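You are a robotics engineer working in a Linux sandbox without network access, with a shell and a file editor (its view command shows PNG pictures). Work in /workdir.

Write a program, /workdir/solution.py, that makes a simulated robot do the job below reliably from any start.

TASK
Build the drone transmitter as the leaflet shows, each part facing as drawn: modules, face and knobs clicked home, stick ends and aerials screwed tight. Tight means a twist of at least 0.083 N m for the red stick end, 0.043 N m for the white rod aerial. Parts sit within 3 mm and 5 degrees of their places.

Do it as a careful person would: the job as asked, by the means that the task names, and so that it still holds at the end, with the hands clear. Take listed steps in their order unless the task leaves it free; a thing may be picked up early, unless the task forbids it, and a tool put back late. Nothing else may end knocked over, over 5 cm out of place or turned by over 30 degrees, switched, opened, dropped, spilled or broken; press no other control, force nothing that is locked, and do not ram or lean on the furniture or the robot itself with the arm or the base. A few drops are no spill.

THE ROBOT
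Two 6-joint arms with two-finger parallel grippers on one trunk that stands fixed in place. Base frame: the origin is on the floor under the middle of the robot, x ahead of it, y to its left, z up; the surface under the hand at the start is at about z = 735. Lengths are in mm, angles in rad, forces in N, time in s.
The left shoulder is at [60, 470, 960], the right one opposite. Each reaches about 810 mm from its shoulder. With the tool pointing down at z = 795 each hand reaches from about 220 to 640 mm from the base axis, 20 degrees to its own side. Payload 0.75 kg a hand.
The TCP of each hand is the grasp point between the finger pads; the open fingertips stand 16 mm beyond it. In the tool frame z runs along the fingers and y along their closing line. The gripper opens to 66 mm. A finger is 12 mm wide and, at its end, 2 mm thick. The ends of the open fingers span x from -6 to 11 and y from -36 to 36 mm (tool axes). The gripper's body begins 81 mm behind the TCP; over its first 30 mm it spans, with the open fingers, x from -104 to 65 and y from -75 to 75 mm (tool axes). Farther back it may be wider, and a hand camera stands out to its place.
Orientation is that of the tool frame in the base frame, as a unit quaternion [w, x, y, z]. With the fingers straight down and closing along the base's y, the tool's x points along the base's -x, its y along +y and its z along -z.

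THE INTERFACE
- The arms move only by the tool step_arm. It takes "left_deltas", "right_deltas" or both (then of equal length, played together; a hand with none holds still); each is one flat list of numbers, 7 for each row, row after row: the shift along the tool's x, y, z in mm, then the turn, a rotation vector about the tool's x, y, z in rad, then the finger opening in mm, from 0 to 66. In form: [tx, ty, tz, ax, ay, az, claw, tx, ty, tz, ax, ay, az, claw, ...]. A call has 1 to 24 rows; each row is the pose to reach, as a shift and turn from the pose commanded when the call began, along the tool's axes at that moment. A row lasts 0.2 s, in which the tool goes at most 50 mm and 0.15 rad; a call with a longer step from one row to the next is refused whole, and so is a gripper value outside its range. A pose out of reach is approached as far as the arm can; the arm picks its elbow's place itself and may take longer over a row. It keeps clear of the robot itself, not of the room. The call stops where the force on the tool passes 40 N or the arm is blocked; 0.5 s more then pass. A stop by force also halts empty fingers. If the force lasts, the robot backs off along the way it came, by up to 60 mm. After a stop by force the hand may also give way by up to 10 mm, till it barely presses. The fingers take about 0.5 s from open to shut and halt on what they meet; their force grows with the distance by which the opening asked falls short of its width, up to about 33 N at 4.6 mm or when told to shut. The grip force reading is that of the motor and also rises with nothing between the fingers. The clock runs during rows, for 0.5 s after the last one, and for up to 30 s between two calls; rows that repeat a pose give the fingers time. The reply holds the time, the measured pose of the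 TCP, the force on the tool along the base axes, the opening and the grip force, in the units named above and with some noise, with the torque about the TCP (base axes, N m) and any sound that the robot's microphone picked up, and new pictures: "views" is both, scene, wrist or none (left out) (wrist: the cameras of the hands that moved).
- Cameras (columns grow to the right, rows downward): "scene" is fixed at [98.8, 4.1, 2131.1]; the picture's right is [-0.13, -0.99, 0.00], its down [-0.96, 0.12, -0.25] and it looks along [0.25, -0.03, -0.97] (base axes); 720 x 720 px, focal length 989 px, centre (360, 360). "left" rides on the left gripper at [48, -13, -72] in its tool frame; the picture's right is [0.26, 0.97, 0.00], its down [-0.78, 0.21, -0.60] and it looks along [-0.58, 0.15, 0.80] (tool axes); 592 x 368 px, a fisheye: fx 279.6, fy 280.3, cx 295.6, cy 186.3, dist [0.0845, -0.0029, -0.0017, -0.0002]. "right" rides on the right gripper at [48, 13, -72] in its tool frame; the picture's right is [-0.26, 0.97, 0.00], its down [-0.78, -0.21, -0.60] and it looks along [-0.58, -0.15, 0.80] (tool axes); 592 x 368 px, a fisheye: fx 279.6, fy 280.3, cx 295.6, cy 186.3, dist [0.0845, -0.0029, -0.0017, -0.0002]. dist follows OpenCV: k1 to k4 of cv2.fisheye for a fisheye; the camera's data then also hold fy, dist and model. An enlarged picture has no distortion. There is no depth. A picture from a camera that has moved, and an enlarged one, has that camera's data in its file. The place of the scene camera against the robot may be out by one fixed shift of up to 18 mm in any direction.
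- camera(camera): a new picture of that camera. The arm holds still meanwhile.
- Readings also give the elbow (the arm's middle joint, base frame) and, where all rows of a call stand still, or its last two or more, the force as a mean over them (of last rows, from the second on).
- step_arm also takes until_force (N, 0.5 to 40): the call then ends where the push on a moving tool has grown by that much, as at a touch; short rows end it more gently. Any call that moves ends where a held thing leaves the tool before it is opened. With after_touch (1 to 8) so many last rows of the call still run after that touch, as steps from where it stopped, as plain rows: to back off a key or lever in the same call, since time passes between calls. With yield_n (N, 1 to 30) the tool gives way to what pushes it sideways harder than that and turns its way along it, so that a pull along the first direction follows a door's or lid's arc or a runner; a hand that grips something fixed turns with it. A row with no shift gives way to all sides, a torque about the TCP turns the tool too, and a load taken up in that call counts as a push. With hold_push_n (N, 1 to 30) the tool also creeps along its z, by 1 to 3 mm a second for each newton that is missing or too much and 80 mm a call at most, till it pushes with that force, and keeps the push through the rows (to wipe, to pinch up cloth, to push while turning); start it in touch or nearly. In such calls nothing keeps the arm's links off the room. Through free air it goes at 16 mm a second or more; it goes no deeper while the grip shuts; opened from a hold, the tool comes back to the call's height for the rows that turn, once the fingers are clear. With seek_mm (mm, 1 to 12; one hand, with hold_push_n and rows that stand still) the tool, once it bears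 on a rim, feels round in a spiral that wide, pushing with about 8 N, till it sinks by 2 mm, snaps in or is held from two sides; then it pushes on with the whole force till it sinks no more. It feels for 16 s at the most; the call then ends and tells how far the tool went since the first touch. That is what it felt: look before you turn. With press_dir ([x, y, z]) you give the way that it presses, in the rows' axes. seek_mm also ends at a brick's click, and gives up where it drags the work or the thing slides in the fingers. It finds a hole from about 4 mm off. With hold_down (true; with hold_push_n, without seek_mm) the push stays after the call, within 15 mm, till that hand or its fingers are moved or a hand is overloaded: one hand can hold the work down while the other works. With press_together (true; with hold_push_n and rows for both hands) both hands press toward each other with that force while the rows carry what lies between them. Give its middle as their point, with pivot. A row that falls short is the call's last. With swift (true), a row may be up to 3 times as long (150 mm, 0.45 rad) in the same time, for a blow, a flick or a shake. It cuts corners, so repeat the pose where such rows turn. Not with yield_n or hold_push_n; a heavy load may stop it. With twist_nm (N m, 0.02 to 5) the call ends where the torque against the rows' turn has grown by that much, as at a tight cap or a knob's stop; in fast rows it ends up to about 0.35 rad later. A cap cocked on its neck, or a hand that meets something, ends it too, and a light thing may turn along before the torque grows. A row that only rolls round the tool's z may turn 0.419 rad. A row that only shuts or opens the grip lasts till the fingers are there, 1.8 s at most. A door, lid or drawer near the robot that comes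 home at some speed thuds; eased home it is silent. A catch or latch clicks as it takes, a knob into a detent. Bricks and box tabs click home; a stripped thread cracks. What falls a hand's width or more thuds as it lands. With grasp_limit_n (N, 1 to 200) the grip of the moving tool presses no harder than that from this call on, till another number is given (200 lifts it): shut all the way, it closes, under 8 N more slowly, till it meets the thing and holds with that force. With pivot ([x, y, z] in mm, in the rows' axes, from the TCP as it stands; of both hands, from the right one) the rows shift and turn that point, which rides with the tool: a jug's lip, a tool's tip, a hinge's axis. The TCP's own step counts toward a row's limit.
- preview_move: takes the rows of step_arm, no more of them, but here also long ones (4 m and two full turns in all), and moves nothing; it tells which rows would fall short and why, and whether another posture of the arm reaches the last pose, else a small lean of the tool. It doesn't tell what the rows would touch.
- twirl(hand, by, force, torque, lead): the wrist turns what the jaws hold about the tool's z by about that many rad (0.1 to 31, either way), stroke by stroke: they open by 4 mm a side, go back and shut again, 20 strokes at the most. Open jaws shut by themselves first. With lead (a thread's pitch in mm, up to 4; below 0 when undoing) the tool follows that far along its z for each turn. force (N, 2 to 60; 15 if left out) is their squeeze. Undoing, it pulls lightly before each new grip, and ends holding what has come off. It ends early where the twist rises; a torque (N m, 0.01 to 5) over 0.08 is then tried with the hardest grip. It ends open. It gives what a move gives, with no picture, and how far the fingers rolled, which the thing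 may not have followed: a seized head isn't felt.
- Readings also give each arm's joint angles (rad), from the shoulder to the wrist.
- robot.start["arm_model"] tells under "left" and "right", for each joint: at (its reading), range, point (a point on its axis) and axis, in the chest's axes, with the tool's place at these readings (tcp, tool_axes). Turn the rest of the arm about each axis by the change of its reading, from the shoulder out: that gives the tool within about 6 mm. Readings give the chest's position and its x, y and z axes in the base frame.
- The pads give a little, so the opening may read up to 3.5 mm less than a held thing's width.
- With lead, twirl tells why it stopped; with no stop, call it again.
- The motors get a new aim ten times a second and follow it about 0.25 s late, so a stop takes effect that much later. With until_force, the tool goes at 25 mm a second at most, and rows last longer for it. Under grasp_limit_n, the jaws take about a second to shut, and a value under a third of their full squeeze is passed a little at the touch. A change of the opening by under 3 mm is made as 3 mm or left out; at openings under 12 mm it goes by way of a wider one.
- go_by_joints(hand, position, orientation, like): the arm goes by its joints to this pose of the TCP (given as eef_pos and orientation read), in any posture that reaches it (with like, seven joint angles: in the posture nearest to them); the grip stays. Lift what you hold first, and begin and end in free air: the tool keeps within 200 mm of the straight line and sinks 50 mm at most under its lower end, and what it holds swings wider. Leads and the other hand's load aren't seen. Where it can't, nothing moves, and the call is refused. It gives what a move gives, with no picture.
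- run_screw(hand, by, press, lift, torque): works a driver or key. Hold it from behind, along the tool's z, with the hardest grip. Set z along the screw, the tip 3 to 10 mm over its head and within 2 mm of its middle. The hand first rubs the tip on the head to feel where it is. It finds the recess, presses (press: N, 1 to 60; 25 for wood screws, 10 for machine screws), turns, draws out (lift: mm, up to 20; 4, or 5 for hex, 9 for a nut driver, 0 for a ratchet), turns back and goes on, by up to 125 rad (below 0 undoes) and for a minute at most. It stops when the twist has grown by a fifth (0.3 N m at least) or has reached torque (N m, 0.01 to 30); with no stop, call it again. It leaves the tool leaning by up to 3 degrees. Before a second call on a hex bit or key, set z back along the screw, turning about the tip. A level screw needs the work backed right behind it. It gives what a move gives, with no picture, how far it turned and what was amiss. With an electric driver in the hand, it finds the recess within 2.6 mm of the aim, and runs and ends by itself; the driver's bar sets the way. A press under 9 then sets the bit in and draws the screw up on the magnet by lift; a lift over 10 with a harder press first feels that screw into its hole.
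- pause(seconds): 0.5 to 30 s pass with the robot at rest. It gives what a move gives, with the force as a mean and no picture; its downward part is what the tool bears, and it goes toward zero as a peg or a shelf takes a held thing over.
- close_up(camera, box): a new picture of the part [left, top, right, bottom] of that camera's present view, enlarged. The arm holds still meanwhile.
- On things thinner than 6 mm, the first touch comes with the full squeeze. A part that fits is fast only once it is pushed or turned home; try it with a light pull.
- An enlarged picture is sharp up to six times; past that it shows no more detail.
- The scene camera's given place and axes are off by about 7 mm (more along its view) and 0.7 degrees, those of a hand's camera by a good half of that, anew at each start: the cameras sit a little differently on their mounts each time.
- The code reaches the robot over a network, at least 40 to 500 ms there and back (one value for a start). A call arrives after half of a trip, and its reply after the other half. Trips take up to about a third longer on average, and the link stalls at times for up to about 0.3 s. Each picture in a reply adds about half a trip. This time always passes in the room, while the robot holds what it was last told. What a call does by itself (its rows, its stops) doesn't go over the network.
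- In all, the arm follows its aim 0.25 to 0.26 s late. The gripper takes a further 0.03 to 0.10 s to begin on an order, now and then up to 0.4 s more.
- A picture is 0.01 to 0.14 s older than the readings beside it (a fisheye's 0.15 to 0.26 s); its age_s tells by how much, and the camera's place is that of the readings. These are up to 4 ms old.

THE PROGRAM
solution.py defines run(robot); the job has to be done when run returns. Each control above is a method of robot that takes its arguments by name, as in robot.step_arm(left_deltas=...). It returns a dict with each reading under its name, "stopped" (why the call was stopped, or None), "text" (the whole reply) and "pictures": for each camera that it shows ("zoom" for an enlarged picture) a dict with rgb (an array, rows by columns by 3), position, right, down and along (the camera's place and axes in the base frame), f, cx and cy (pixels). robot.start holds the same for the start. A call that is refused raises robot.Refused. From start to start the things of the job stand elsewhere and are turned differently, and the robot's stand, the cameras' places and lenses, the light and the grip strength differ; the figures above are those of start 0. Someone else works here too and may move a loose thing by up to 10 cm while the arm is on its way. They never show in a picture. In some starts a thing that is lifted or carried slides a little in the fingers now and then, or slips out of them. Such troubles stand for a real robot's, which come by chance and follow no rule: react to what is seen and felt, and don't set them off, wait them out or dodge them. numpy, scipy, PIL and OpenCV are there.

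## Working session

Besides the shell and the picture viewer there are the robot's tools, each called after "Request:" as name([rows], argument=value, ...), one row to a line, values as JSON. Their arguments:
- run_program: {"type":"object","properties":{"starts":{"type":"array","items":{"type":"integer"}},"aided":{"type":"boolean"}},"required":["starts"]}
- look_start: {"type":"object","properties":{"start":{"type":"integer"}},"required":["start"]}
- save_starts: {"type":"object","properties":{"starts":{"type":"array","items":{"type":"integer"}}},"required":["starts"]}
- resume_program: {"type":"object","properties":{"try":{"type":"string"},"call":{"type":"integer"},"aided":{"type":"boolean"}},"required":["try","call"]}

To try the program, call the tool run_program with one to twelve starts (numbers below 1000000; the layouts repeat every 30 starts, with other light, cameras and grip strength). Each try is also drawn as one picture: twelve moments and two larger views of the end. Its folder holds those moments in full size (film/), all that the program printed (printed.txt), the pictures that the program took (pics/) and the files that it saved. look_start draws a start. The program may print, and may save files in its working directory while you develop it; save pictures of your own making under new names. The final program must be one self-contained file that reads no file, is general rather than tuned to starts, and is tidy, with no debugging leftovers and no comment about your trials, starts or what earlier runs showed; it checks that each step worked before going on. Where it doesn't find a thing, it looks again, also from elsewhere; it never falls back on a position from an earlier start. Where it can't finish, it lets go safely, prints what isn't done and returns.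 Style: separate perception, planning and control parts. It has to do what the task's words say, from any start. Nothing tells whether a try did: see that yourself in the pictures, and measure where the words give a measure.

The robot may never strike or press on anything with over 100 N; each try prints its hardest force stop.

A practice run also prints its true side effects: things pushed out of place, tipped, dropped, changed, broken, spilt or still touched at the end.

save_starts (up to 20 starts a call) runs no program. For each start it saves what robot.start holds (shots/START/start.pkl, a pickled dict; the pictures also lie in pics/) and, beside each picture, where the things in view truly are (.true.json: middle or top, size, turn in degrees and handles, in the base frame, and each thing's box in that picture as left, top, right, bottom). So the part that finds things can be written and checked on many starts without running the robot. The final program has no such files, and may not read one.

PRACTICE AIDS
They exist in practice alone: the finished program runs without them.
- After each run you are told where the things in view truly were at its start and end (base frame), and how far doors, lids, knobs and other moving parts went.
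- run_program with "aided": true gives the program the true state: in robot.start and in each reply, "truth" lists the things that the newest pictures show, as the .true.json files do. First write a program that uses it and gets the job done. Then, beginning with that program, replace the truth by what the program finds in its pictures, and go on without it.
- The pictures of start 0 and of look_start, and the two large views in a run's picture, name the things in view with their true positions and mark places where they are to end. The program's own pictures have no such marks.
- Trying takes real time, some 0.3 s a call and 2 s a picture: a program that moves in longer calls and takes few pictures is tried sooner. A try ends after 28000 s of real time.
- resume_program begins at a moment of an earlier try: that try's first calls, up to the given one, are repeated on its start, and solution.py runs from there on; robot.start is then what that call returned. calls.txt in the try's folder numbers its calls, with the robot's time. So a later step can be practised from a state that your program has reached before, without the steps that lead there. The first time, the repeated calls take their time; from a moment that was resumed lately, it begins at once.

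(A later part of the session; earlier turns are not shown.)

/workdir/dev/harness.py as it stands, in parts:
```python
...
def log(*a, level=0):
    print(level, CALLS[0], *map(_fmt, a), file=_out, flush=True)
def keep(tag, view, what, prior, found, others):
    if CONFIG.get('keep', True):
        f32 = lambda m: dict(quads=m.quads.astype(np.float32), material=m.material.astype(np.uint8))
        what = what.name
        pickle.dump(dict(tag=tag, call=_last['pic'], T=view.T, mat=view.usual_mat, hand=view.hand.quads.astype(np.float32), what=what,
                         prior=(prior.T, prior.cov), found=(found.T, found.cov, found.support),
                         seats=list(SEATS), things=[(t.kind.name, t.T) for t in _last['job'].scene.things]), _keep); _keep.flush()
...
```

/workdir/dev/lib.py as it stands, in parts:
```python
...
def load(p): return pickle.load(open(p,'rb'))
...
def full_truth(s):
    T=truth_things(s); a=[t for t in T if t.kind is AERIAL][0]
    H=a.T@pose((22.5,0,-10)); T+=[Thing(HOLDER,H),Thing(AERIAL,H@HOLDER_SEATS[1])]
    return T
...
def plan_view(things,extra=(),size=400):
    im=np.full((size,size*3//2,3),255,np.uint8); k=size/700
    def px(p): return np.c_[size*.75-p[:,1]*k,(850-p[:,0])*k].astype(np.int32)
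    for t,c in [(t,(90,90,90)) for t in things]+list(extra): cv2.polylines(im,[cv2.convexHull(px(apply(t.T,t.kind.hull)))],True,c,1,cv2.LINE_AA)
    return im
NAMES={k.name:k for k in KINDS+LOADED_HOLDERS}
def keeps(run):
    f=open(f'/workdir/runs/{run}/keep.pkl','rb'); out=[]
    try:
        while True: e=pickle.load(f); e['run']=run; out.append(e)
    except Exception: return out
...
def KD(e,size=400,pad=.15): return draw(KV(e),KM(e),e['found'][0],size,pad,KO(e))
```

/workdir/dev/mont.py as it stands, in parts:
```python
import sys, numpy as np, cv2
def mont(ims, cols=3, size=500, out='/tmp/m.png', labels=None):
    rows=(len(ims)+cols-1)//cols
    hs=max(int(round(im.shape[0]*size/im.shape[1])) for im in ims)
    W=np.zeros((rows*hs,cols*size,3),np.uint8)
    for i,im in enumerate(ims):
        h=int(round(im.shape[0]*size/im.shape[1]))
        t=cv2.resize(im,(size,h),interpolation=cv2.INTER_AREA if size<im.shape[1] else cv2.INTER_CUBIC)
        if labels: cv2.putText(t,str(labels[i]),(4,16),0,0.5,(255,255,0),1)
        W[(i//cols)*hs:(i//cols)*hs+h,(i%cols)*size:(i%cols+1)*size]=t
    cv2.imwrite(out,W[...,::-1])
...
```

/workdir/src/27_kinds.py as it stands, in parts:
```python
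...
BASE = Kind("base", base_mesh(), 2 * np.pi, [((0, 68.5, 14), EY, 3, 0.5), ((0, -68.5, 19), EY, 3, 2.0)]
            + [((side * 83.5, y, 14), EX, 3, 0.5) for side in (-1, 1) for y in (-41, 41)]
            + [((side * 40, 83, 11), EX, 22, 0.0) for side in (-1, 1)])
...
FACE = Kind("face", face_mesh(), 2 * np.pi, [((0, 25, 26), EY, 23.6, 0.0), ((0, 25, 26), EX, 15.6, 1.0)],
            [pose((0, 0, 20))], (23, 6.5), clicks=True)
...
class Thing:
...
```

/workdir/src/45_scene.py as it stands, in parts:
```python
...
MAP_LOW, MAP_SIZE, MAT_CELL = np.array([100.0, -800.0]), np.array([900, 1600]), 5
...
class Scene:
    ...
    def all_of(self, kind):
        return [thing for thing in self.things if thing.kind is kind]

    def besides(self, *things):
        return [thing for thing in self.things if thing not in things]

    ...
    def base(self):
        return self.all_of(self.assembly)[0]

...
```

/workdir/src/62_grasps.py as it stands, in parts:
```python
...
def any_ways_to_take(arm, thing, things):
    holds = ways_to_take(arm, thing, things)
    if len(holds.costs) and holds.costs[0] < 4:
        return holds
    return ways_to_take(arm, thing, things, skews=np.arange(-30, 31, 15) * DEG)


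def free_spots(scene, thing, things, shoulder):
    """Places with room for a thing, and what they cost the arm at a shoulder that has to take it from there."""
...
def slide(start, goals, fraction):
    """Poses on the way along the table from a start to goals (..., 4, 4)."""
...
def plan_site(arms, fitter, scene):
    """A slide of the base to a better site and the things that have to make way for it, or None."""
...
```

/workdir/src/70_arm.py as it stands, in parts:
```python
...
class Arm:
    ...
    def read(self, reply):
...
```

```bash
cd /workdir && cat dev/lib.py dev/harness.py dev/lg dev/show.py dev/sum.py dev/build.py; python3 dev/sum.py 031
```

```text
import os,glob,pickle,json,time,sys
os.environ['OPENBLAS_NUM_THREADS']='1'
for _f in sorted(glob.glob('/workdir/src/*.py')): exec(compile(open(_f).read(),_f,'exec'))
def log(*a,**k): pass
def keep(*a): pass
def checkpoint(*a): pass
np.set_printoptions(precision=2,suppress=True,linewidth=200)
sys.path.insert(0,'/workdir/dev'); from mont import mont
def load(p): return pickle.load(open(p,'rb'))
def start_of(s): return load(f'/workdir/shots/{s}/start.pkl')
def V(e):
    v=View(dict(rgb=e['rgb'],f=e['f'],cx=e['c'][0]+.5,cy=e['c'][1]+.5,position=e['T'][:3,3],right=e['T'][:3,0],down=e['T'][:3,1],along=e['T'][:3,2])); v.hand=fingers_mesh(e['gap']).moved(inverse(e['mount'])); return v
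TN={'base':BASE,'face':FACE,'battery':BATTERY,'board':BOARD,'display':DISPLAY,'radio':RADIO,'motor':MOTOR,'toggle':TOGGLE,'stick unit':STICK,'knob':KNOB,'stick end':CAP,'aerial':AERIAL}
def truth_things(s):
    out=[]
    for t in json.load(open(glob.glob(f'/workdir/shots/{s%30}/pics/*scene.true.json')[0]))['things']:
        k=[v for n,v in TN.items() if n in t['name']][0]; c=t['centre']; T=flat_pose(c[0],c[1],735,t['yaw']*DEG)
        if k is BASE: T=T@pose((0,-10.5,0))
        if k is AERIAL: T[2,3]=745
        if k is CAP: T=CAP.resting(np.array(c),rot(EZ*(t['yaw']*DEG+np.pi))@CAP.rests[0][0])
        out.append(Thing(k,T))
    return out
def draw(v,mesh,T,size=400,pad=0.15,others=(),im=None):
    o=Outline(v,mesh,T,others,count=1200)
    px=o.project(T)[0]
    if len(px)==0: return cv2.resize(v.rgb,(size,size))
    lo,hi=px.min(0),px.max(0); c=(lo+hi)/2; r=(hi-lo).max()*(0.5+pad); s=size/2/r
    im=cv2.warpAffine(v.rgb,np.array([[s,0,size/2-s*c[0]],[0,s,size/2-s*c[1]]]),(size,size),flags=cv2.INTER_CUBIC)
    im=(255*(im/255.)**0.8).astype(np.uint8)
    for p in (px-c)*s+size/2: cv2.circle(im,(int(p[0]*16),int(p[1]*16)),10,(255,0,255),-1,cv2.LINE_AA,4)
    return im
class FakeRobot:
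    def __init__(self,s): self.start=start_of(s)
def fake_arms(s): r=FakeRobot(s); return {h:Arm(r,h) for h in ('right','left')}
def full_truth(s):
    T=truth_things(s); a=[t for t in T if t.kind is AERIAL][0]
    H=a.T@pose((22.5,0,-10)); T+=[Thing(HOLDER,H),Thing(AERIAL,H@HOLDER_SEATS[1])]
    return T
def fake_scene(s):
    sc=Scene(); sc.things=full_truth(s); sc.mat=(sc.cells[...,0]>min(t.middle[0] for t in sc.things)-35)&(abs(sc.cells[...,1])<650)&(sc.cells[...,0]<800); return sc
def plan_view(things,extra=(),size=400):
    im=np.full((size,size*3//2,3),255,np.uint8); k=size/700
    def px(p): return np.c_[size*.75-p[:,1]*k,(850-p[:,0])*k].astype(np.int32)
    for t,c in [(t,(90,90,90)) for t in things]+list(extra): cv2.polylines(im,[cv2.convexHull(px(apply(t.T,t.kind.hull)))],True,c,1,cv2.LINE_AA)
    return im
NAMES={k.name:k for k in KINDS+LOADED_HOLDERS}
def keeps(run):
    f=open(f'/workdir/runs/{run}/keep.pkl','rb'); out=[]
    try:
        while True: e=pickle.load(f); e['run']=run; out.append(e)
    except Exception: return out
import functools
@functools.cache
def pic_files(run):
    files=sorted(glob.glob(f'/workdir/runs/{run}/pics/*_zoom.png'),key=lambda p:int(p.split('/')[-1].split('_')[0]))
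    calls=[int(l.split()[0]) for l in open(f'/workdir/runs/{run}/calls.txt') if 'close_up' in l]
    return dict(zip(calls[::-1],files[::-1]))
def pic(run,call):
    p=pic_files(run)[call]; return cv2.imread(p)[...,::-1].copy(),json.load(open(p[:-3]+'json'))
def show(run,calls,cols=3,size=500):
    P=pic_files(run); calls=[max(c for c in P if c<=k) for k in calls]; mont([pic(run,c)[0] for c in calls],cols,size,labels=calls)
def KV(e,off=0):
    rgb,j=pic(e['run'],e['call']-off); T=e['T']
    v=View(dict(rgb=rgb,f=j.get('f',j.get('focal')),cx=j['cx'],cy=j['cy'],position=T[:3,3],right=T[:3,0],down=T[:3,1],along=T[:3,2]),e['mat'])
    v.hand=Mesh(e['hand'].astype(float),None,None,None,None); return v
def KK(name,e): return NAMES[name] if name!='base' else replace(BASE,mesh=join(BASE.mesh,*[NAMES[n].mesh.moved(T) for n,T in e['seats']]))
def KM(e): return KK(e['what'],e).mesh
def KO(e):
    c=e['prior'][0][:3,3]; T=[(n,T) for n,T in e['things'] if norm(T[:2,3]-c[:2])<200]
    same=[x for x in T if x[0]==e['what']]; me=min(same,key=lambda x:norm(x[1][:3,3]-c)) if same else None
    return [KK(n,e).mesh.moved(t) for n,t in T if me is None or t is not me[1] or norm(t[:3,3]-c)>15]
def KD(e,size=400,pad=.15): return draw(KV(e),KM(e),e['found'][0],size,pad,KO(e))
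import pickle, io, time, os, traceback, json
CONFIG = json.load(open('/workdir/dev/config.json'))
_out = open('log.txt', 'w'); _keep = open('keep.pkl', 'wb'); CALLS = [0]; _last = {}
_NAMES = {k.name: k for k in KINDS + LOADED_HOLDERS}
def _fmt(x):
    if isinstance(x, np.ndarray):
        if x.shape == (6,): return '[%.1f %.1f %.1f | %.1f %.1f %.1f]' % (*x[:3], *(x[3:] / DEG))
        return '[' + ' '.join('%.1f' % v for v in x.ravel()) + ']'
    if isinstance(x, tuple): return ' '.join(map(_fmt, x))
    if isinstance(x, float): return '%.2f' % x
    return str(x)
def log(*a, level=0):
    print(level, CALLS[0], *map(_fmt, a), file=_out, flush=True)
def keep(tag, view, what, prior, found, others):
    if CONFIG.get('keep', True):
        f32 = lambda m: dict(quads=m.quads.astype(np.float32), material=m.material.astype(np.uint8))
        what = what.name
        pickle.dump(dict(tag=tag, call=_last['pic'], T=view.T, mat=view.usual_mat, hand=view.hand.quads.astype(np.float32), what=what,
                         prior=(prior.T, prior.cov), found=(found.T, found.cov, found.support),
                         seats=list(SEATS), things=[(t.kind.name, t.T) for t in _last['job'].scene.things]), _keep); _keep.flush()
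class _P(pickle.Pickler):
    def persistent_id(self, o):
        if isinstance(o, Kind) and o is _NAMES.get(o.name): return o.name
        if isinstance(o, Proxy): return 'robot'
        if isinstance(o, type) and o.__name__ in globals() and o is globals()[o.__name__] and o.__module__ == Job.__module__: return 'class ' + o.__name__
class _U(pickle.Unpickler):
    def persistent_load(self, n): return _last['robot'] if n == 'robot' else globals()[n[6:]] if n.startswith('class ') else _NAMES[n]
def checkpoint(job):
    s = job.__dict__.pop('survey', None); _P(open('ck_%d.pkl' % CALLS[0], 'wb')).dump(job); log('CHECKPOINT', 't %.0f' % _last.get('t', 0), 'cpu %.0f' % time.process_time())
    if CONFIG.get('stop') and len(job.scene.fitted) >= CONFIG['stop']: raise Stuck('dev stop')
class Proxy:
    def __init__(self, robot): self._r = robot; self.start = robot.start; self.Refused = robot.Refused
    def __getattr__(self, name):
        def call(**kw):
            r = getattr(self._r, name)(**kw); CALLS[0] += 1; _last['t'] = r.get('time_s', _last.get('t'))
            if name == 'close_up': _last['pic'] = CALLS[0]
            else:
                extra = [l for l in r['text'].splitlines() if not l.startswith(('left', 'right', 'time_s', 'chest', 'stopped'))]
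                if extra or r['stopped']: log('REPLY', name, r['stopped'], extra)
            return r
        return call
_Job = Job
SEATS = []; _join = Scene.join_to_base
def _j(self, thing, seat): SEATS.append((thing.kind.name, seat)); self.seats_dev = list(SEATS); _join(self, thing, seat)
Scene.join_to_base = _j
def _make(robot):
    if CONFIG.get('resume'):
        job = _U(open('/workdir/runs/%s/ck_%d.pkl' % tuple(CONFIG['resume']), 'rb')).load(); CALLS[0] = CONFIG['resume'][1]
    else: job = _Job(robot)
    _last['job'] = job; SEATS[:] = getattr(job.scene, 'seats_dev', [])
    return job
def run(robot):
    _last['robot'] = robot = Proxy(robot); job = _make(robot)
    try:
        (experiment if 'experiment' in globals() else main)(job)
    except Exception as e: log('EXC', traceback.format_exc()); print(repr(e))
    log('END', 't %.0f' % _last.get('t', 0), 'cpu %.0f' % time.process_time())
def main(job):
    if job.scene.things:
        job.survey = lambda: None
        if len(job.scene.fitted) > job.done:
            kind, seat = STEPS[job.done]
            if kind.clicks and not job.fitter.clicked: job.persist(job.fitter.push_home, kind, seat)
            if kind.thread: job.persist(job.fitter.tighten, kind, seat)
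            job.done += 1
    try: job.build(); print('built')
    except (Stuck, Setback) as e: log('STUCK', e); print('stuck', e)
    if not CONFIG.get('stop'): job.stand_clear()
#!/bin/bash
# lg RUN maxlevel [from] [to]
awk -v L=$2 -v A=${3:-0} -v B=${4:-99999} '($1 ~ /^[0-9]$/ && $1<=L && $2>=A && $2<=B) || $1 !~ /^[0-9]$/' /workdir/runs/$1/log.txt | cut -c3-${W:-170}
exec(open('/workdir/dev/lib.py').read())
show(sys.argv[1],list(map(int,sys.argv[4:])),int(sys.argv[2]),int(sys.argv[3]))
import sys,re,glob,os
# one compact line per run: events
for run in sorted(glob.glob('/workdir/runs/%s_*'%sys.argv[1]),key=lambda p:int(p.split('start')[-1])):
    if len(sys.argv)>2 and run.split('start')[-1] not in sys.argv[2:]: continue
    ev=[]; n=0
    for l in open(run+'/log.txt'):
        w=l.split()
        if not w: continue
        if not w[0].isdigit():
            if 'Error' in l or 'Refused' in l: ev.append(l.strip()[:120])
            continue
        if w[0]!='0': continue
        c,t=w[1],' '.join(w[2:])
        if t.startswith('SETBACK'): ev.append(f'{c}:{t[8:].replace("the ","")}')
        elif t.startswith(('WIGGLE','AGAIN','push home','STUCK','EXC','gone')): ev.append(f'{c}:{t[:50]}')
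        elif t.startswith('REPLY'):
            if 'stopped' in t: ev.append(f'{c}:STOP({re.sub(r".*hand.: ","",t).split(";")[0][:34]})') if 'torque grew' not in t and 'left the tool' not in t else None
            m=re.search(r"heard: ([^']*)",t)
            if m and m[1]!='snap': ev.append(f'{c}:<{m[1]}>')
        elif t.startswith('lacking') and '[]' not in t: ev.append(t)
        elif t.startswith('mount False'): ev.append(t[:11])
        elif t.startswith('inspect'):
            n+=1; m=re.search(r'inspect (.*) support (\S+) (\S+) \[(.*) \| (.*)\]',t); d=[float(x) for x in (m[4]+' '+m[5]).split()]
            if max(map(abs,d[:2]))>1.5 or abs(d[2])>2.5 or max(map(abs,d[3:]))>2.5 or float(m[3])<.35: ev.append(f'{c}:insp {m[1]} s{m[3]} [{m[4]}|{m[5]}]')
        elif t.startswith('END'): ev.append(f'END {c} calls, {t[4:]}')
    print(os.path.basename(run),f'({n})','; '.join(ev))
import sys,glob,json,re
# usage: build.py [--final] [--resume RUN CALL] [--stop N] [experiment.py]
a=sys.argv[1:]; s=''.join(open(f).read() for f in sorted(glob.glob('/workdir/src/*.py'))); cfg={}
if '--final' in a: s=''.join(l for l in s.splitlines(True) if not l.rstrip().endswith('# DEV'))
else:
    if '--resume' in a: i=a.index('--resume'); cfg['resume']=[a[i+1],int(a[i+2])]
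    if '--stop' in a: cfg['stop']=int(a[a.index('--stop')+1])
    s+='\n\n'+open('/workdir/dev/harness.py').read().replace("json.load(open('/workdir/dev/config.json'))",repr(cfg))
    for x in a:
        if x.endswith('.py'): s+='\n\n'+open(x).read()
open('/workdir/solution.py','w').write(s); compile(s,'s','exec'); print(len(s.splitlines()),'lines',cfg)
031_start1 (15) 1439:aerial is not where it was; 1539:STUCK the aerial cannot be found; END 1541 calls, t 1974 cpu 35
031_start2 (8) 475:radio module is not where it was; 907:insp toggle switch s0.67 [-0.7 0.4 3.9|-0.2 -0.5 -0.6]; 994:insp toggle switch s0.51 [-0.5 0.8 4.9|0.4 -1.3 -0.1]; 994:toggle switch does not sit in its place; 999:toggle switch is not where it was; 1095:STUCK the toggle switch cannot be found; END 1097 calls, t 1338 cpu 27
031_start3 (0) 61:radio module is not where it was; 298:STOP(the force on the tool passed its l); 313:battery is not where it was; 322:gone face; 413:STUCK the battery cannot be found; END 415 calls, t 460 cpu 17
031_start4 (7) 751:insp toggle switch s0.65 [-0.6 0.4 4.1|0.0 -0.3 0.0]; 751:toggle switch does not sit in its place; 756:toggle switch is not where it was; 852:STUCK the toggle switch cannot be found; END 854 calls, t 1161 cpu 23
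031_start5 (7) lacking ['aerial']; 759:insp toggle switch s0.65 [-1.4 0.3 4.4|0.1 -0.6 0.9]; 759:toggle switch does not sit in its place; 761:gone aerial; 858:STUCK the aerial cannot be found; END 860 calls, t 1095 cpu 23
031_start6 (4) 501:WIGGLE; 512:AGAIN; 528:WIGGLE; 534:AGAIN; 584:push home display module; 608:STOP(the force on the tool passed its l); 611:push home display module; 629:STOP(the force on the tool passed its l); 632:push home display module; 652:STOP(the force on the tool passed its l); 655:push home display module; 682:push home display module; 710:STOP(the force on the tool passed its l); 713:push home display module; 731:STOP(the force on the tool passed its l); 734:push home display module; 753:STOP(the force on the tool passed its l); 756:push home display module; 775:STOP(the force on the tool passed its l); 778:push home display module; 794:STOP(the force on the tool passed its l); 797:push home display module; 815:STOP(the force on the tool passed its l); 818:push home display module; 840:push home display module; 870:push home display module; 897:STOP(the force on the tool passed its l); 900:push home display module; 916:STOP(the force on the tool passed its l); 919:push home display module; 945:push home display module; 971:STOP(the force on the tool passed its l); 974:STUCK the same step was tried too often; END 975 calls, t 1102 cpu 17
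031_start7 (17) 327:board was not gripped well; 841:insp toggle switch s0.70 [-0.1 -0.5 3.6|0.4 -0.5 -0.2]; END 1970 calls, t 2221 cpu 36
031_start8 (8) 319:display module is not where it was; 807:insp toggle switch s0.55 [-0.3 1.2 4.1|0.0 -0.6 -0.4]; 807:toggle switch does not sit in its place; 815:toggle switch is not where it was; 912:STUCK the toggle switch cannot be found; END 914 calls, t 1178 cpu 23
```

```bash
cd /workdir && W=170 dev/lg 031_start6 1 300 590 | grep -v "^[0-9]* *press" | head -90
```

```text
312   locate radio module [1.1 -1.8 -0.5 | -0.1 0.0 -0.0]
312 CHECKPOINT t 373 cpu 10
313 take right radio module [324.5 -75.2 743.4] lean 0 cost 0.0
316   locate radio module [-0.1 -0.1 -0.8 | 0.2 -0.0 -0.1]
319   locate radio module [0.0 -0.0 0.5 | 0.4 -0.1 0.1]
327   at grip [-0.0 0.1 0.5 | -0.2 -0.1 0.1]
328   gap 18.9 of 19.7 [1.0 1.5 0.7 | 0.2 -0.4 0.1]
331   load support 0.56 [1.4 0.0 -0.5 | 0.3 -0.3 -0.3]
331 insert radio module [0.0 33.0 15.9] cost 0.2
334   base support 0.74 [0.3 0.3 1.1 | -0.0 -0.0 0.1]
340   load support 0.66 [0.1 0.1 -0.2 | -0.1 0.0 0.1]
340   base support 0.70 [-0.2 -0.4 -0.8 | 0.1 0.0 0.1]
340   align [0.5 -1.1 -2.0 | -0.1 0.0 0.3]
342   load support 0.71 [-0.0 0.0 0.0 | 0.1 -0.0 0.1]
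342   base support 0.70 [-0.1 0.1 0.1 | -0.0 0.0 -0.0]
342   align [-0.3 -0.1 -0.2 | 0.2 0.2 0.1]
359 REPLY step_arm None ['heard: snap']
365 inspect radio module support 0.60 0.74 [0.2 -0.1 1.5 | 0.8 -0.8 0.0] clicked True
365 CHECKPOINT t 433 cpu 11
366 take left display module [462.2 151.0 742.0] lean 20 cost 0.6
370   locate display module [-0.8 -2.0 1.5 | 0.2 -0.2 -0.2]
373   locate display module [0.1 0.4 0.6 | 0.1 -0.1 -0.1]
385   at grip [-0.2 0.2 0.9 | -0.0 0.1 -0.6]
386   gap 24.8 of 25.7 [0.1 -0.2 0.8 | -0.1 -0.0 -0.6]
389   load support 0.69 [-1.2 -0.1 0.2 | 0.1 -0.1 0.3]
389 leave display module [402.5 -57.5 735.0] 1.00
394   load support 0.68 [0.0 -0.0 -0.0 | 0.1 -0.2 0.1]
434   locate display module [-1.0 -0.2 -0.3 | -0.0 -0.0 10.7]
434 CHECKPOINT t 515 cpu 12
435 take right display module [402.1 -58.8 744.0] lean 0 cost 0.2
438   locate display module [0.1 0.4 -0.0 | 0.0 -0.0 -0.0]
441   locate display module [-0.1 -0.3 0.3 | 0.0 -0.0 0.0]
449   at grip [-0.3 0.0 0.1 | -0.2 -0.2 0.3]
450   gap 24.8 of 25.7 [0.4 1.0 -0.4 | 0.2 -0.5 0.3]
453   load support 0.35 [-2.2 -0.1 -0.3 | 0.1 -1.2 -0.5]
453 insert display module [0.0 -4.0 15.9] cost 0.2
456   base support 0.73 [-0.1 -0.1 0.1 | 0.0 0.1 0.0]
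464   load support 0.44 [0.8 0.0 -0.0 | 0.0 0.1 0.1]
464   base support 0.66 [0.1 -0.4 -0.1 | -0.2 -0.1 -0.1]
464   align [0.7 0.3 -0.5 | -0.0 -0.3 -0.3]
472   load support 0.43 [0.5 -0.0 -0.0 | 0.0 0.4 0.1]
472   base support 0.68 [0.1 0.2 0.2 | 0.1 -0.0 0.0]
472   align [0.7 0.5 -1.1 | 0.3 -0.3 0.1]
478   load support 0.45 [-0.7 -0.0 -0.2 | 0.2 0.4 -0.1]
478   base support 0.66 [-0.1 0.0 -0.3 | -0.1 -0.0 0.0]
478   align [-0.1 -1.1 -0.4 | 0.2 0.1 0.3]
485   load support 0.41 [-0.2 -0.0 0.1 | 0.1 -0.4 0.0]
485   base support 0.65 [-0.2 0.3 0.2 | 0.0 -0.0 0.0]
485   align [0.1 -1.2 -0.2 | -0.5 0.0 -0.2]
488   load support 0.42 [-0.8 -0.0 0.2 | -0.0 -1.6 -0.2]
488   base support 0.67 [0.4 0.0 -0.0 | -0.0 -0.1 -0.1]
488   align [0.4 -1.3 -0.1 | -1.9 0.2 -0.7]
494   load support 0.43 [0.1 0.1 0.1 | -0.2 0.1 0.0]
494   base support 0.68 [-0.1 -0.3 0.2 | 0.1 0.0 0.1]
494   align [0.3 -0.5 -0.6 | 0.3 -0.1 -0.1]
501   WIGGLE
512   AGAIN
518   load support 0.48 [0.1 -0.0 -1.0 | 0.2 -0.2 0.4]
518   base support 0.74 [-0.6 -0.3 -0.5 | 0.0 -0.0 -0.0]
518   align [0.1 0.6 -1.1 | 0.1 0.2 0.1]
528   WIGGLE
534   AGAIN
549   load support 0.45 [0.6 -0.1 -0.6 | 0.3 0.0 0.2]
549   base support 0.71 [-0.0 0.4 0.2 | 0.1 -0.1 -0.0]
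549   align [-0.2 0.7 -1.4 | 0.1 0.1 0.4]
584 inspect display module support 0.59 0.44 [0.9 1.4 2.1 | 1.1 -0.3 -1.7] clicked False
584 CHECKPOINT t 679 cpu 13
584 push home display module
587   base support 0.70 [-0.1 0.1 0.0 | 0.0 0.2 0.1]
590   base support 0.70 [-0.1 -0.0 0.2 | 0.0 0.1 0.0]
```

```bash
cd /workdir && W=170 dev/lg 031_start3 1 0 330 | grep -v "^[0-9]* *press" | head -120
```

```text
4 mount True [-4.8 -5.2 3.1 | 0.4 0.0 -0.1]
7 blob [429.8 -291.2 745.0] 4288 holder with 2 aerials [427.7 -279.4 788.4] 81.46
8 blob [413.1 52.5 745.0] 580 radio module [412.2 48.3 743.8] 98.44
10 blob [386.3 -191.4 745.0] 269 knob [386.1 -191.1 742.0] 0.00
11 blob [373.0 71.6 745.0] 214 motor [373.0 63.7 748.8] -0.00
15 blob [297.1 118.0 745.0] 2203 battery [299.7 117.3 745.2] -147.95
16 blob [348.0 -124.6 745.0] 293 stick end [349.4 -125.9 740.5] -74.96
17 blob [284.5 -219.4 745.0] 291 stick end [285.0 -222.7 740.9] -16.11
18 blob [311.7 -36.0 745.0] 265 knob [311.4 -36.2 742.0] 0.00
19 blob [284.7 227.2 745.0] 192 motor [283.7 216.3 748.1] 0.00
20 blob [308.9 289.1 745.0] 96 None
23 blob [506.1 -92.1 745.0] 19848 face [510.2 -93.8 751.2] 78.89
34 mount True [0.7 0.1 4.7 | 0.1 -0.3 -0.3]
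37 blob [389.3 255.2 745.0] 2084 stick unit [389.1 252.1 763.3] 101.20
42 blob [550.8 148.6 745.0] 19777 base [549.7 151.4 748.7] 70.45
43 blob [360.9 447.2 745.0] 2595 board [362.5 452.3 742.4] 170.04
44 blob [478.7 540.0 745.0] 943 display module [479.9 543.1 742.9] -73.28
45 blob [307.7 303.9 745.0] 507 toggle switch [307.2 301.2 761.2] 163.44
48 blob [605.8 383.2 745.0] 2132 stick unit [600.8 381.8 762.9] 79.49
49 blob [327.1 538.9 745.0] 485 toggle switch [327.1 537.5 760.6] 156.73
55 lacking []
55 CHECKPOINT t 53 cpu 5
55 site left [375.0 -150.0] cost 14.1 ['radio module', 'knob', 'stick end', 'face']
55 take left radio module [412.2 48.3 743.8] lean 0 cost 0.3
58   locate radio module [0.1 0.9 -0.0 | -0.0 0.0 0.2]
61   locate radio module False
61 SETBACK the radio module is not where it was
68 blob [389.1 -5.8 745.0] 627 radio module [388.9 -2.4 743.7] 100.13
68 CHECKPOINT t 66 cpu 6
68 site left [375.0 -150.0] cost 14.1 ['knob', 'stick end', 'face', 'radio module']
69 take right knob [386.1 -191.1 742.0] lean 20 cost 0.6
72   locate knob [-0.3 -0.7 1.4 | 0.0 -0.0 0.0]
75   locate knob [0.5 1.4 0.2 | -0.0 0.0 -0.0]
80   at grip [0.4 0.2 0.2 | 0.1 -0.0 -0.5]
81   gap 16.3 of 17.4 [0.2 -0.0 0.2 | -0.0 0.0 -0.5]
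84   load support 0.81 [-0.0 -0.1 -0.4 | -0.1 1.4 -0.0]
84 leave knob [542.5 -337.5 735.0] 1.00
89   load support 0.79 [-0.4 -0.1 0.1 | 0.2 -1.1 0.1]
110   locate knob [-1.2 0.5 -2.0 | 0.0 0.0 0.0]
110 take right stick end [349.4 -125.9 740.5] lean 0 cost 0.0
113   locate stick end [-0.7 0.1 0.7 | -0.1 -0.0 1.3]
116   locate stick end [0.3 0.3 1.6 | -0.0 -0.0 -1.5]
126   at grip [-0.2 0.0 -0.3 | 0.1 -0.0 -0.2]
127   gap 11.8 of 12.3 [-0.4 0.2 -0.2 | 0.1 0.1 -0.2]
130   load support 0.57 [-0.3 -0.1 -0.6 | -0.0 -0.6 0.3]
130 leave stick end [582.5 -428.5 741.1] 0.00
135   load support 0.55 [0.0 -0.0 -0.0 | -0.0 0.3 0.1]
153   locate stick end [-1.8 -0.9 -2.4 | 0.1 0.0 0.0]
153 take right radio module [388.9 -2.4 743.7] lean 10 cost 0.1
156   locate radio module [0.0 -0.5 0.3 | 0.3 0.1 0.2]
159   locate radio module [0.3 -0.3 1.7 | 0.3 0.1 -0.2]
168   at grip [-0.1 0.1 0.5 | -0.0 -0.4 0.6]
169   gap 18.9 of 19.7 [-0.1 -0.5 0.7 | -0.2 -0.5 0.7]
172   load support 0.54 [-0.9 0.1 1.6 | 0.2 -1.4 -0.2]
172 leave radio module [282.5 22.5 735.0] 1.00
177   load support 0.63 [-0.0 0.1 -0.1 | -0.1 -0.1 -0.0]
198   locate radio module [0.7 -0.6 -1.0 | 0.1 0.1 -0.1]
199 take left radio module [283.4 22.5 742.9] lean 0 cost 0.0
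202   locate radio module [-0.6 0.3 0.7 | -0.1 -0.0 -0.3]
205   locate radio module [-0.4 1.3 1.5 | -0.3 0.0 0.0]
212   at grip [0.2 -0.1 -0.3 | 0.1 -0.1 -0.3]
213   gap 18.9 of 19.7 [-0.3 0.4 -0.8 | 0.1 -0.1 -0.2]
216   load support 0.68 [-0.0 0.2 -0.1 | 0.8 -0.9 -0.0]
216 leave radio module [282.5 22.5 735.0] 1.00
221   load support 0.63 [-0.0 0.0 -0.0 | 0.0 -0.1 0.2]
236   locate radio module [0.2 0.8 -2.3 | 0.2 0.0 0.4]
236 take left base [549.7 151.4 748.7] lean 10 cost 0.1
239   base support 0.73 [-0.0 0.2 -0.1 | 0.0 -0.1 -0.1]
242   base support 0.61 [0.1 -0.6 2.4 | -0.0 -0.1 0.1]
252   at grip [0.3 -0.1 0.8 | -0.0 0.2 0.3]
253   gap 21.5 of 22.0 [-0.3 -0.0 -0.0 | -0.1 0.2 0.3]
253 drag [559.6 147.5 737.2] [375.0 -150.0 735.0]
264   base support 0.62 [-2.0 1.1 -2.0 | 0.1 0.0 1.8]
264 CHECKPOINT t 254 cpu 10
265 take right battery [299.7 117.3 745.2] lean 20 cost 1.8
268   locate battery [0.3 -1.3 0.4 | -0.1 0.2 0.3]
271   locate battery [-0.1 1.0 2.8 | -0.0 -0.1 -0.4]
276   at grip [-0.5 -0.4 -0.2 | -0.4 -0.1 0.2]
277   gap 29.2 of 30.0 [-1.6 -1.9 -1.4 | -0.8 0.2 0.1]
280   load support 0.59 [-0.4 -0.4 -0.3 | 0.6 -0.5 -0.5]
280 leave battery [462.5 -417.5 735.0] 1.00
286   load support 0.60 [-0.6 0.2 0.2 | -0.6 -2.1 0.2]
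298 REPLY step_arm stopped in row 1 (right hand): the force on the tool passed its limit at 40 N (the readings are from after the stop); the commanded pose is now the m
299 REPLY step_arm None ['stops so far: 1, the hardest at 40 N']
300 REPLY step_arm None ['stops so far: 1, the hardest at 40 N']
301 REPLY step_arm None ['stops so far: 1, the hardest at 40 N']
302 REPLY step_arm None ['stops so far: 1, the hardest at 40 N']
303 REPLY step_arm None ['stops so far: 1, the hardest at 40 N']
304 REPLY step_arm None ['stops so far: 1, the hardest at 40 N']
305 REPLY step_arm None ['stops so far: 1, the hardest at 40 N']
306 REPLY step_arm None ['stops so far: 1, the hardest at 40 N']
307 REPLY step_arm None ['stops so far: 1, the hardest at 40 N']
308 REPLY step_arm None ['stops so far: 1, the hardest at 40 N']
309 REPLY step_arm None ['stops so far: 1, the hardest at 40 N']
310 REPLY step_arm None ['stops so far: 1, the hardest at 40 N']
311 REPLY step_arm None ['stops so far: 1, the hardest at 40 N']
313   locate battery False
313 SETBACK the battery is not where it was
314 REPLY step_arm None ['stops so far: 1, the hardest at 40 N']
316 REPLY step_arm None ['stops so far: 1, the hardest at 40 N']
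318 blob [398.3 -250.2 745.0] 228 None
319 REPLY step_arm None ['stops so far: 1, the hardest at 40 N']
321 REPLY step_arm None ['stops so far: 1, the hardest at 40 N']
322 gone face
323 REPLY step_arm None ['stops so far: 1, the hardest at 40 N']
325 blob [465.5 -272.4 745.0] 409 None
326 blob [442.3 -227.0 745.0] 261 None
327 REPLY step_arm None ['stops so far: 1, the hardest at 40 N']
329 blob [458.2 -248.4 745.0] 495 aerial holder [452.0 -267.4 739.9] 104.17
330 REPLY step_arm None ['stops so far: 1, the hardest at 40 N']
```

```bash
cd /workdir && cat dev/t_plan.py; cat > /tmp/a.py <<'E'
exec(open('/workdir/dev/lib.py').read())
ims=[]
for s in range(20):
    T=full_truth(s)
    ims.append(plan_view([t for t in T if t.kind not in (BASE,FACE)],[(t,(255,0,0) if t.kind is BASE else (0,0,255)) for t in T if t.kind in (BASE,FACE)],size=200))
    cv2.putText(ims[-1],str(s),(5,20),0,0.6,(0,0,0),1)
rows=[np.hstack(ims[k:k+5]) for k in range(0,20,5)]
cv2.imwrite('/tmp/m.png',np.vstack(rows)[...,::-1])
E
python3 /tmp/a.py
```

```text
exec(open('/workdir/dev/lib.py').read())
ims=[]
for s in map(int,sys.argv[1:]) if sys.argv[1:] else range(20):
    A=fake_arms(s); sc=fake_scene(s); arms=list(A.values()); R=A['right']; t0=time.time(); out=[]; nf=0
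    for it in range(12):
        p=plan_site(arms,R,sc)
        if p is None: break
        m,bl=p
        if bl:
            ph=[Thing(BASE,slide(sc.base.T,m.goal,f)) for f in np.linspace(0,1,5)]
            for b in bl:
                f=plan_ferry(arms,R,b,sc,ph); out.append('clear %s %s'%(b.kind.name,f and (f.arm.side[0],float(round(f.cost,1))))); nf+=1
                if f: b.T=f.goal
        out.append('BASE %s %s->%s %d c%.1f'%(m.arm.side,sc.base.T[:2,3].round(),m.goal[:2,3],wrap(yaw_of(m.goal)-yaw_of(sc.base.T))/DEG,m.cost)); sc.base.T=m.goal
    ims.append(plan_view(full_truth(s),[(t,(255,0,0)) for t in sc.things]))
    out.append('maxd %d'%norm(apply(sc.base.T,SEAT_POINTS)[:,:2]-R.chain.shoulder[:2]).max())
    for kind in LEAFLET_ORDER:
        for seat in kind.seats:
            L=sc.all_of(kind)
            if not L: continue
            t=min(L,key=lambda t:norm(t.middle-R.chain.shoulder))
            for it in range(4):
                h=plan_fitting(R,t,sc.base.T@seat,sc.things)
                if h is not None and (h.costs<4.5 or it>0):
                    if h.costs>4.5: out.append('%s fit %.1f'%(kind.name,h.costs))
                    break
                f=plan_ferry(arms,R,t,sc)
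                if f is None:
                    out.append('%s NO FERRY (%s) blocked by %s'%(kind.name,h and round(h.costs,1),getattr(getattr(in_the_way(arms,t,sc.things),'kind',0),'name',None))); break
                nf+=1
                if f.cost>8 or it>0: out.append('%s ferry%d %s %.1f'%(kind.name,it,f.arm.side[0],f.cost))
                t.T=f.goal
            sc.join_to_base(t,seat)
    print(s,round(time.time()-t0,1),'ferries',nf,'; '.join(out),flush=True)
mont(ims[:6],3,600)
```

View /tmp/m.png

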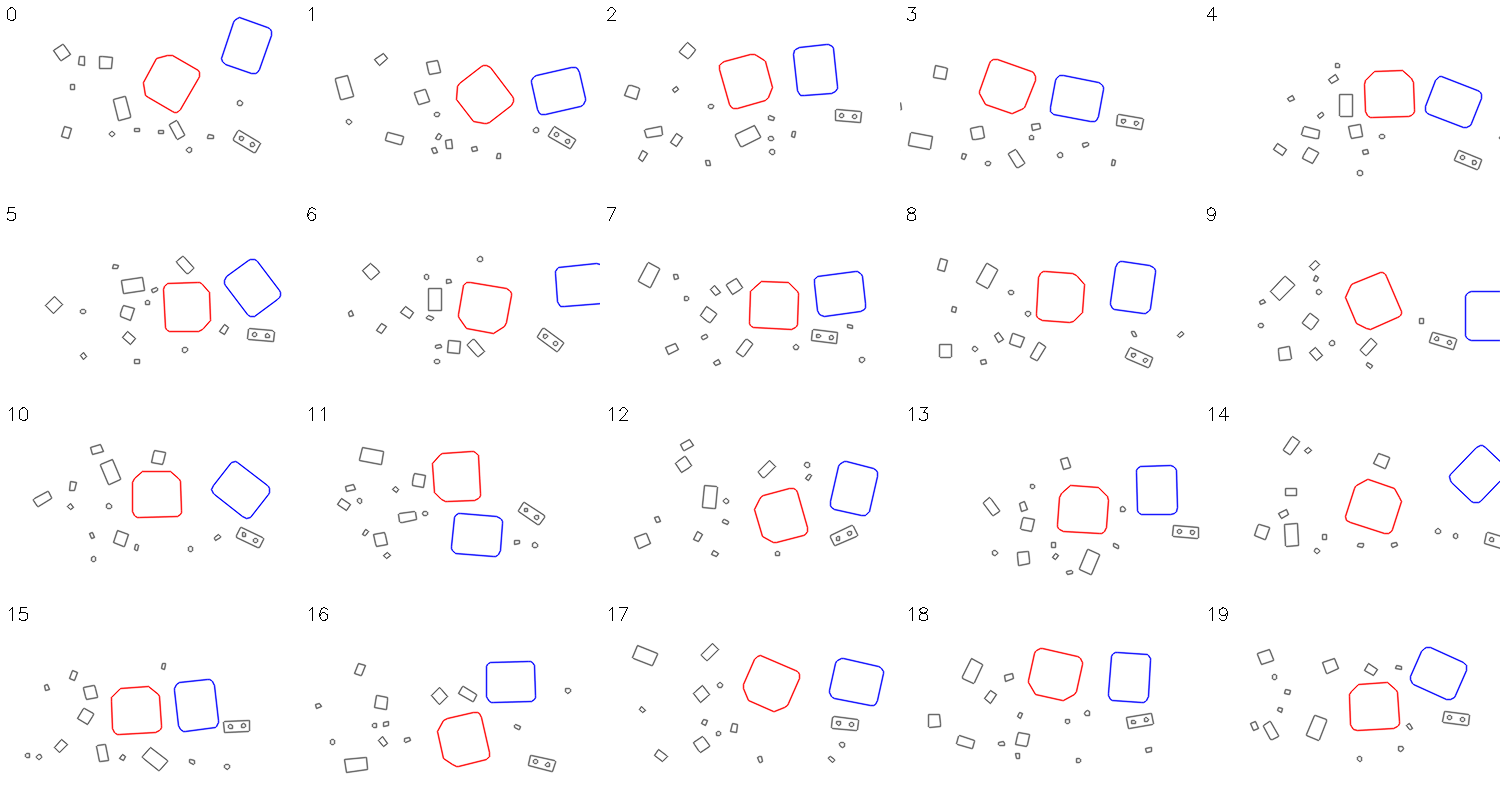

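```bash
cd /workdir && python3 dev/t_plan.py 2>&1 | cut -c1-330
```

```text
0 4.1 ferries 11 clear knob ('r', 0.4); BASE right [557. -79.]->[ 480. -255.] 59 c7.9; maxd 531; stick end ferry0 r 12.9; stick end ferry1 r 2.8
1 4.4 ferries 10 BASE right [ 519. -124.]->[ 420. -180.] 14 c3.6; maxd 527; stick end ferry0 r 10.1; stick end ferry1 r 2.9; stick end ferry0 r 14.0; stick end ferry1 r 2.8
2 5.1 ferries 15 clear board ('r', 1.8); clear motor ('r', 0.4); clear stick end ('r', 10.1); clear knob ('r', 0.8); clear stick end ('r', 11.2); BASE left [565.  21.]->[ 375. -165.] -15 c12.6; maxd 508
3 4.5 ferries 14 clear radio module ('l', 1.5); clear face ('r', 1.3); clear stick end ('r', 10.9); BASE left [554. 148.]->[ 375. -150.] -29 c12.9; maxd 511; board ferry0 l 8.8; stick end ferry0 r 11.7; stick end ferry1 r 2.9
4 4.3 ferries 12 clear motor ('r', 0.7); BASE right [ 511. -138.]->[ 375. -180.] 0 c4.6; maxd 516; stick end ferry0 r 9.7; stick end ferry1 r 2.8; stick end ferry0 l 15.5; stick end ferry1 r 3.7
5 4.5 ferries 13 clear radio module ('r', 1.2); BASE right [ 475. -121.]->[ 420. -195.] 15 c4.5; maxd 520; stick end ferry0 r 10.9; stick end ferry1 r 2.5; stick end ferry0 r 15.7; stick end ferry1 r 3.1
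6 4.4 ferries 11 BASE right [ 482. -122.]->[ 435. -195.] 30 c3.0; maxd 523; stick end ferry0 r 11.3; stick end ferry1 r 2.7
7 5.7 ferries 14 clear face ('r', 3.6); clear stick end ('r', 12.0); BASE right [471. -85.]->[ 495. -360.] 14 c10.6; maxd 531; stick end ferry0 l 9.9; stick end ferry1 r 2.9
8 4.9 ferries 14 BASE left [511. -27.]->[ 375. -150.] 0 c4.2; maxd 518; stick end ferry0 r 9.8; stick end ferry1 r 2.6; stick end ferry0 r 10.3; stick end ferry1 r 2.8
9 5.2 ferries 14 clear battery ('r', 0.8); BASE left [497. -89.]->[ 375. -165.] 0 c5.3; maxd 509; stick end ferry0 r 11.6; stick end ferry1 r 2.8; stick end ferry0 r 10.4; stick end ferry1 r 2.8
10 5.2 ferries 14 clear stick end ('r', 10.4); BASE right [510. -24.]->[ 420. -180.] -30 c6.7; maxd 534; stick unit ferry0 r 11.2; stick end ferry0 r 12.0; stick end ferry1 r 2.9
11 3.9 ferries 14 clear face ('r', 1.2); clear stick end ('r', 10.7); BASE right [582. -33.]->[ 390. -165.] 15 c10.3; maxd 522
12 4.0 ferries 13 BASE right [ 446. -117.]->[ 405. -180.] 0 c3.3; maxd 523; display module ferry0 l 10.1; stick end ferry0 r 10.4; stick end ferry1 r 2.8; stick end ferry0 r 12.1; stick end ferry1 r 3.0
13 5.5 ferries 12 clear knob ('r', 0.6); clear stick end ('r', 10.8); BASE right [ 457. -115.]->[ 405. -195.] -14 c5.7; maxd 520; stick end ferry0 r 13.1; stick end ferry1 r 2.6
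14 3.5 ferries 10 clear stick end ('r', 5.0); BASE right [469. -82.]->[ 390. -180.] 0 c4.4; maxd 517; stick end ferry0 r 10.2; stick end ferry1 r 3.0
15 4.4 ferries 14 clear face ('r', 1.0); clear stick end ('r', 9.9); BASE right [453.  48.]->[ 375. -135.] -45 c10.2; maxd 520; stick end ferry0 r 9.9; stick end ferry1 r 2.8; stick end ferry0 r 21.7; stick end ferry1 r 2.8
16 4.8 ferries 14 BASE right [362. -56.]->[ 360. -150.] 0 c3.2; maxd 518; stick end ferry0 r 13.7; stick end ferry1 r 2.5; stick end ferry0 r 17.7; stick end ferry1 r 2.9
17 4.9 ferries 13 BASE right [564. -75.]->[ 405. -165.] -29 c4.0; maxd 522; stick end ferry0 r 10.5; stick end ferry1 r 2.8; stick end ferry0 r 10.7; stick end ferry1 r 2.7
18 4.8 ferries 11 clear motor ('r', 0.5); clear knob ('r', 0.9); BASE right [597. -19.]->[ 390. -165.] -45 c8.1; maxd 515
19 4.1 ferries 13 clear stick end ('r', 10.1); BASE right [468. -86.]->[ 420. -210.] -14 c5.8; maxd 529; stick end ferry0 r 12.0; stick end ferry1 r 2.7
```

```bash
cd /workdir && cat > /tmp/a.py <<'E'
exec(open('/workdir/dev/lib.py').read())
exec(open('/workdir/dev/harness.py').read().split('class _P')[0].replace("json.load(open('/workdir/dev/config.json'))","{}").replace("open('log.txt', 'w')","open('/tmp/log.txt','w')").replace("open('keep.pkl', 'wb')","open('/tmp/keep.pkl','wb')"))
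class U(pickle.Unpickler):
    def persistent_load(self,n): return None if n=='robot' else globals()[n[6:]] if n.startswith('class ') else NAMES[n]
job=U(open('/workdir/runs/031_start3/ck_68.pkl','rb')).load()
sc=job.scene
m,bl=plan_site(job.workers,job.fitter,sc)
track=[Thing(BASE, slide(sc.base.T, m.goal, f)) for f in np.linspace(0, 1, 6)]
face=sc.all_of(FACE)[0]
sp,c=free_spots(sc,face,sc.besides(face)+track,job.fitter.chain.shoulder); print(len(sp),FACE.radius, sp[np.argsort(c)[:5]])
for w in job.workers: print(w.side, any_ways_to_take(w,face,sc.things).costs[:4])
im=cv2.resize((sc.mat*120+sc.bare*100).astype(np.uint8)[::-1,::-1],None,fx=3,fy=3,interpolation=0)
cv2.imwrite('/tmp/m.png',im)
print(np.argwhere(sc.mat).min(0)*5+MAP_LOW,np.argwhere(sc.mat).max(0)*5+MAP_LOW)
E
python3 /tmp/a.py
```

```text
3 101.19781401418243 [[ 542.5 -397.5]
 [ 522.5 -417.5]
 [ 542.5 -417.5]]
right [0.09 0.37 0.62 0.76]
left [10.41 10.59 10.87 10.99]
[ 230. -535.] [915. 730.]
```

```bash
cd /workdir && W=170 dev/lg 031_start6 1 389 434 | cut -c1-120 | tail -32; cat > /tmp/a.py <<'E'
exec(open('/workdir/dev/lib.py').read())
K=keeps('031_start6')
sel=[e for e in K if e['what']=='display module' and 380<e['call']<590]
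print([(e['call'],e['tag'],round(e['found'][2],2)) for e in sel])
pick=[e for e in sel if e['call'] in (389,434,441,453,494,584)]
mont([KD(e,400,.3) for e in pick][:9],3,400,labels=[e['call'] for e in pick][:9])
E
python3 /tmp/a.py
```

```text
399   press f 0 height 5.1 miss [-1.1 0.7 -5.1 | 0.2 -0.0 0.4] F [1.9 -3.9 -2.2] gap 24.80 wait 1
400   press f 0 height 6.6 miss [-0.2 1.2 -6.6 | 0.2 -0.5 -0.0] F [0.8 -1.6 -2.9] gap 24.80 wait 2
401   press f 0 height 8.2 miss [-1.4 0.8 -8.2 | -0.0 -0.1 0.5] F [-7.5 8.3 1.3] gap 24.80 wait 0
402   press f 3 height 8.0 miss [0.4 -0.7 -8.0 | -0.5 -0.7 0.2] F [-1.8 3.5 -0.2] gap 24.80 wait 1
403   press f 3 height 3.1 miss [0.7 -1.5 -3.1 | -0.9 -0.7 0.1] F [-7.3 9.6 1.5] gap 24.80 wait 0
404   press f -3 height 7.1 miss [-1.5 2.3 -7.1 | -0.1 -0.3 0.1] F [1.4 -1.7 -2.5] gap 24.80 wait 1
405   press f -3 height 10.2 miss [-2.0 2.8 -10.2 | -0.3 -0.3 0.1] F [-1.8 2.8 -1.7] gap 24.80 wait 2
406   press f -3 height 12.9 miss [-2.8 2.7 -12.9 | -0.5 -0.2 0.1] F [-3.5 5.2 -0.6] gap 24.80 wait 0
407   press f 1 height 12.7 miss [-0.3 0.8 -12.7 | -1.1 -0.8 0.2] F [-0.7 1.2 -1.3] gap 24.80 wait 1
408   press f 1 height 13.0 miss [-0.5 -0.6 -13.0 | -1.5 -0.9 0.3] F [-3.0 6.2 -0.1] gap 24.80 wait 2
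409   press f 1 height 13.3 miss [-1.4 0.6 -13.3 | -1.2 -0.5 0.2] F [-4.3 7.0 1.4] gap 24.80 wait 0
410   press f 3 height 13.6 miss [-0.0 -0.3 -13.6 | -1.6 -0.9 0.3] F [3.1 -3.9 0.2] gap 24.80 wait 1
411   press f 3 height 9.0 miss [0.6 -1.3 -9.0 | -2.0 -0.9 0.3] F [-6.0 9.6 2.8] gap 24.80 wait 0
412   press f -3 height 13.1 miss [-1.1 2.3 -13.1 | -1.3 -0.6 0.3] F [0.4 -0.9 -2.8] gap 24.80 wait 1
413   press f -3 height 13.9 miss [-1.8 2.0 -13.9 | -1.5 -0.6 -0.2] F [5.1 -6.5 -2.8] gap 24.80 wait 2
414   press f -3 height 14.0 miss [-1.5 1.7 -14.0 | -1.6 -0.4 0.3] F [-3.6 4.6 -1.5] gap 24.80 wait 0
415   press f -1 height 16.2 miss [-1.3 1.9 -16.2 | -1.8 -0.6 -0.1] F [1.1 -0.8 -1.9] gap 24.80 wait 1
416   press f -1 height 16.4 miss [-0.8 1.6 -16.4 | -2.0 -0.6 0.2] F [1.9 -1.9 -2.5] gap 24.80 wait 2
417   press f -1 height 16.8 miss [-1.9 1.7 -16.8 | -2.0 -0.3 0.2] F [0.3 -2.0 0.3] gap 24.80 wait 0
418   press f 1 height 16.8 miss [-0.7 0.9 -16.8 | -2.2 -0.7 0.1] F [0.4 -0.6 -2.1] gap 24.80 wait 1
419   press f 1 height 17.2 miss [0.1 -0.1 -17.2 | -2.5 -0.8 0.3] F [-4.7 7.0 -0.5] gap 24.80 wait 2
420   press f 1 height 18.1 miss [-1.0 1.6 -18.1 | -2.2 -0.5 0.3] F [-7.4 10.2 1.3] gap 24.80 wait 0
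421   press f 4 height 17.3 miss [-0.5 0.4 -17.3 | -2.6 -0.7 0.4] F [2.8 -4.3 0.1] gap 24.80 wait 1
422   press f 4 height 11.9 miss [0.6 -1.3 -11.9 | -3.2 -1.0 -0.1] F [-6.9 10.9 2.0] gap 24.80 wait 0
423   press f -3 height 12.4 miss [-0.0 1.7 -12.4 | -2.5 -0.7 0.0] F [-0.9 1.9 -3.1] gap 24.80 wait 1
424   press f -3 height 14.5 miss [-1.0 2.3 -14.5 | -2.7 -0.2 0.1] F [-2.1 3.8 -2.0] gap 24.80 wait 2
425   press f -3 height 17.9 miss [-3.0 3.2 -17.9 | -2.7 0.1 0.1] F [2.8 -2.8 0.5] gap 24.80 wait 0
426   press f 2 height 17.4 miss [-0.5 1.5 -17.4 | -3.2 -0.4 0.2] F [4.7 -6.7 -0.4] gap 24.80 wait 1
427   press f 2 height 17.0 miss [-1.0 0.6 -17.0 | -3.4 -0.3 0.3] F [2.2 -2.7 -0.7] gap 24.80 wait 2
428   press f 2 height 15.8 miss [-0.3 1.1 -15.8 | -3.2 -0.4 0.3] F [-2.8 2.6 0.9] gap 24.80 wait 0
434   locate display module [-1.0 -0.2 -0.3 | -0.0 -0.0 10.7]
434 CHECKPOINT t 515 cpu 12
[(389, 'load', np.float64(0.69)), (394, 'load', np.float64(0.68)), (434, 'judge', np.float64(0.34)), (434, 'judge', np.float64(0.24)), (438, 'judge', np.float64(0.37)), (438, 'judge', np.float64(0.23)), (441, 'judge', np.float64(0.37)), (441, 'judge', np.float64(0.21)), (453, 'load', np.float64(0.35)), (464, 'load', np.float64(0.44)), (472, 'load', np.float64(0.43)), (478, 'load', np.float64(0.45)), (485, 'load', np.float64(0.41)), (488, 'load', np.float64(0.42)), (494, 'load', np.float64(0.43)), (518, 'load', np.float64(0.48)), (549, 'load', np.float64(0.45)), (584, 'inspect', np.float64(0.44))]
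```

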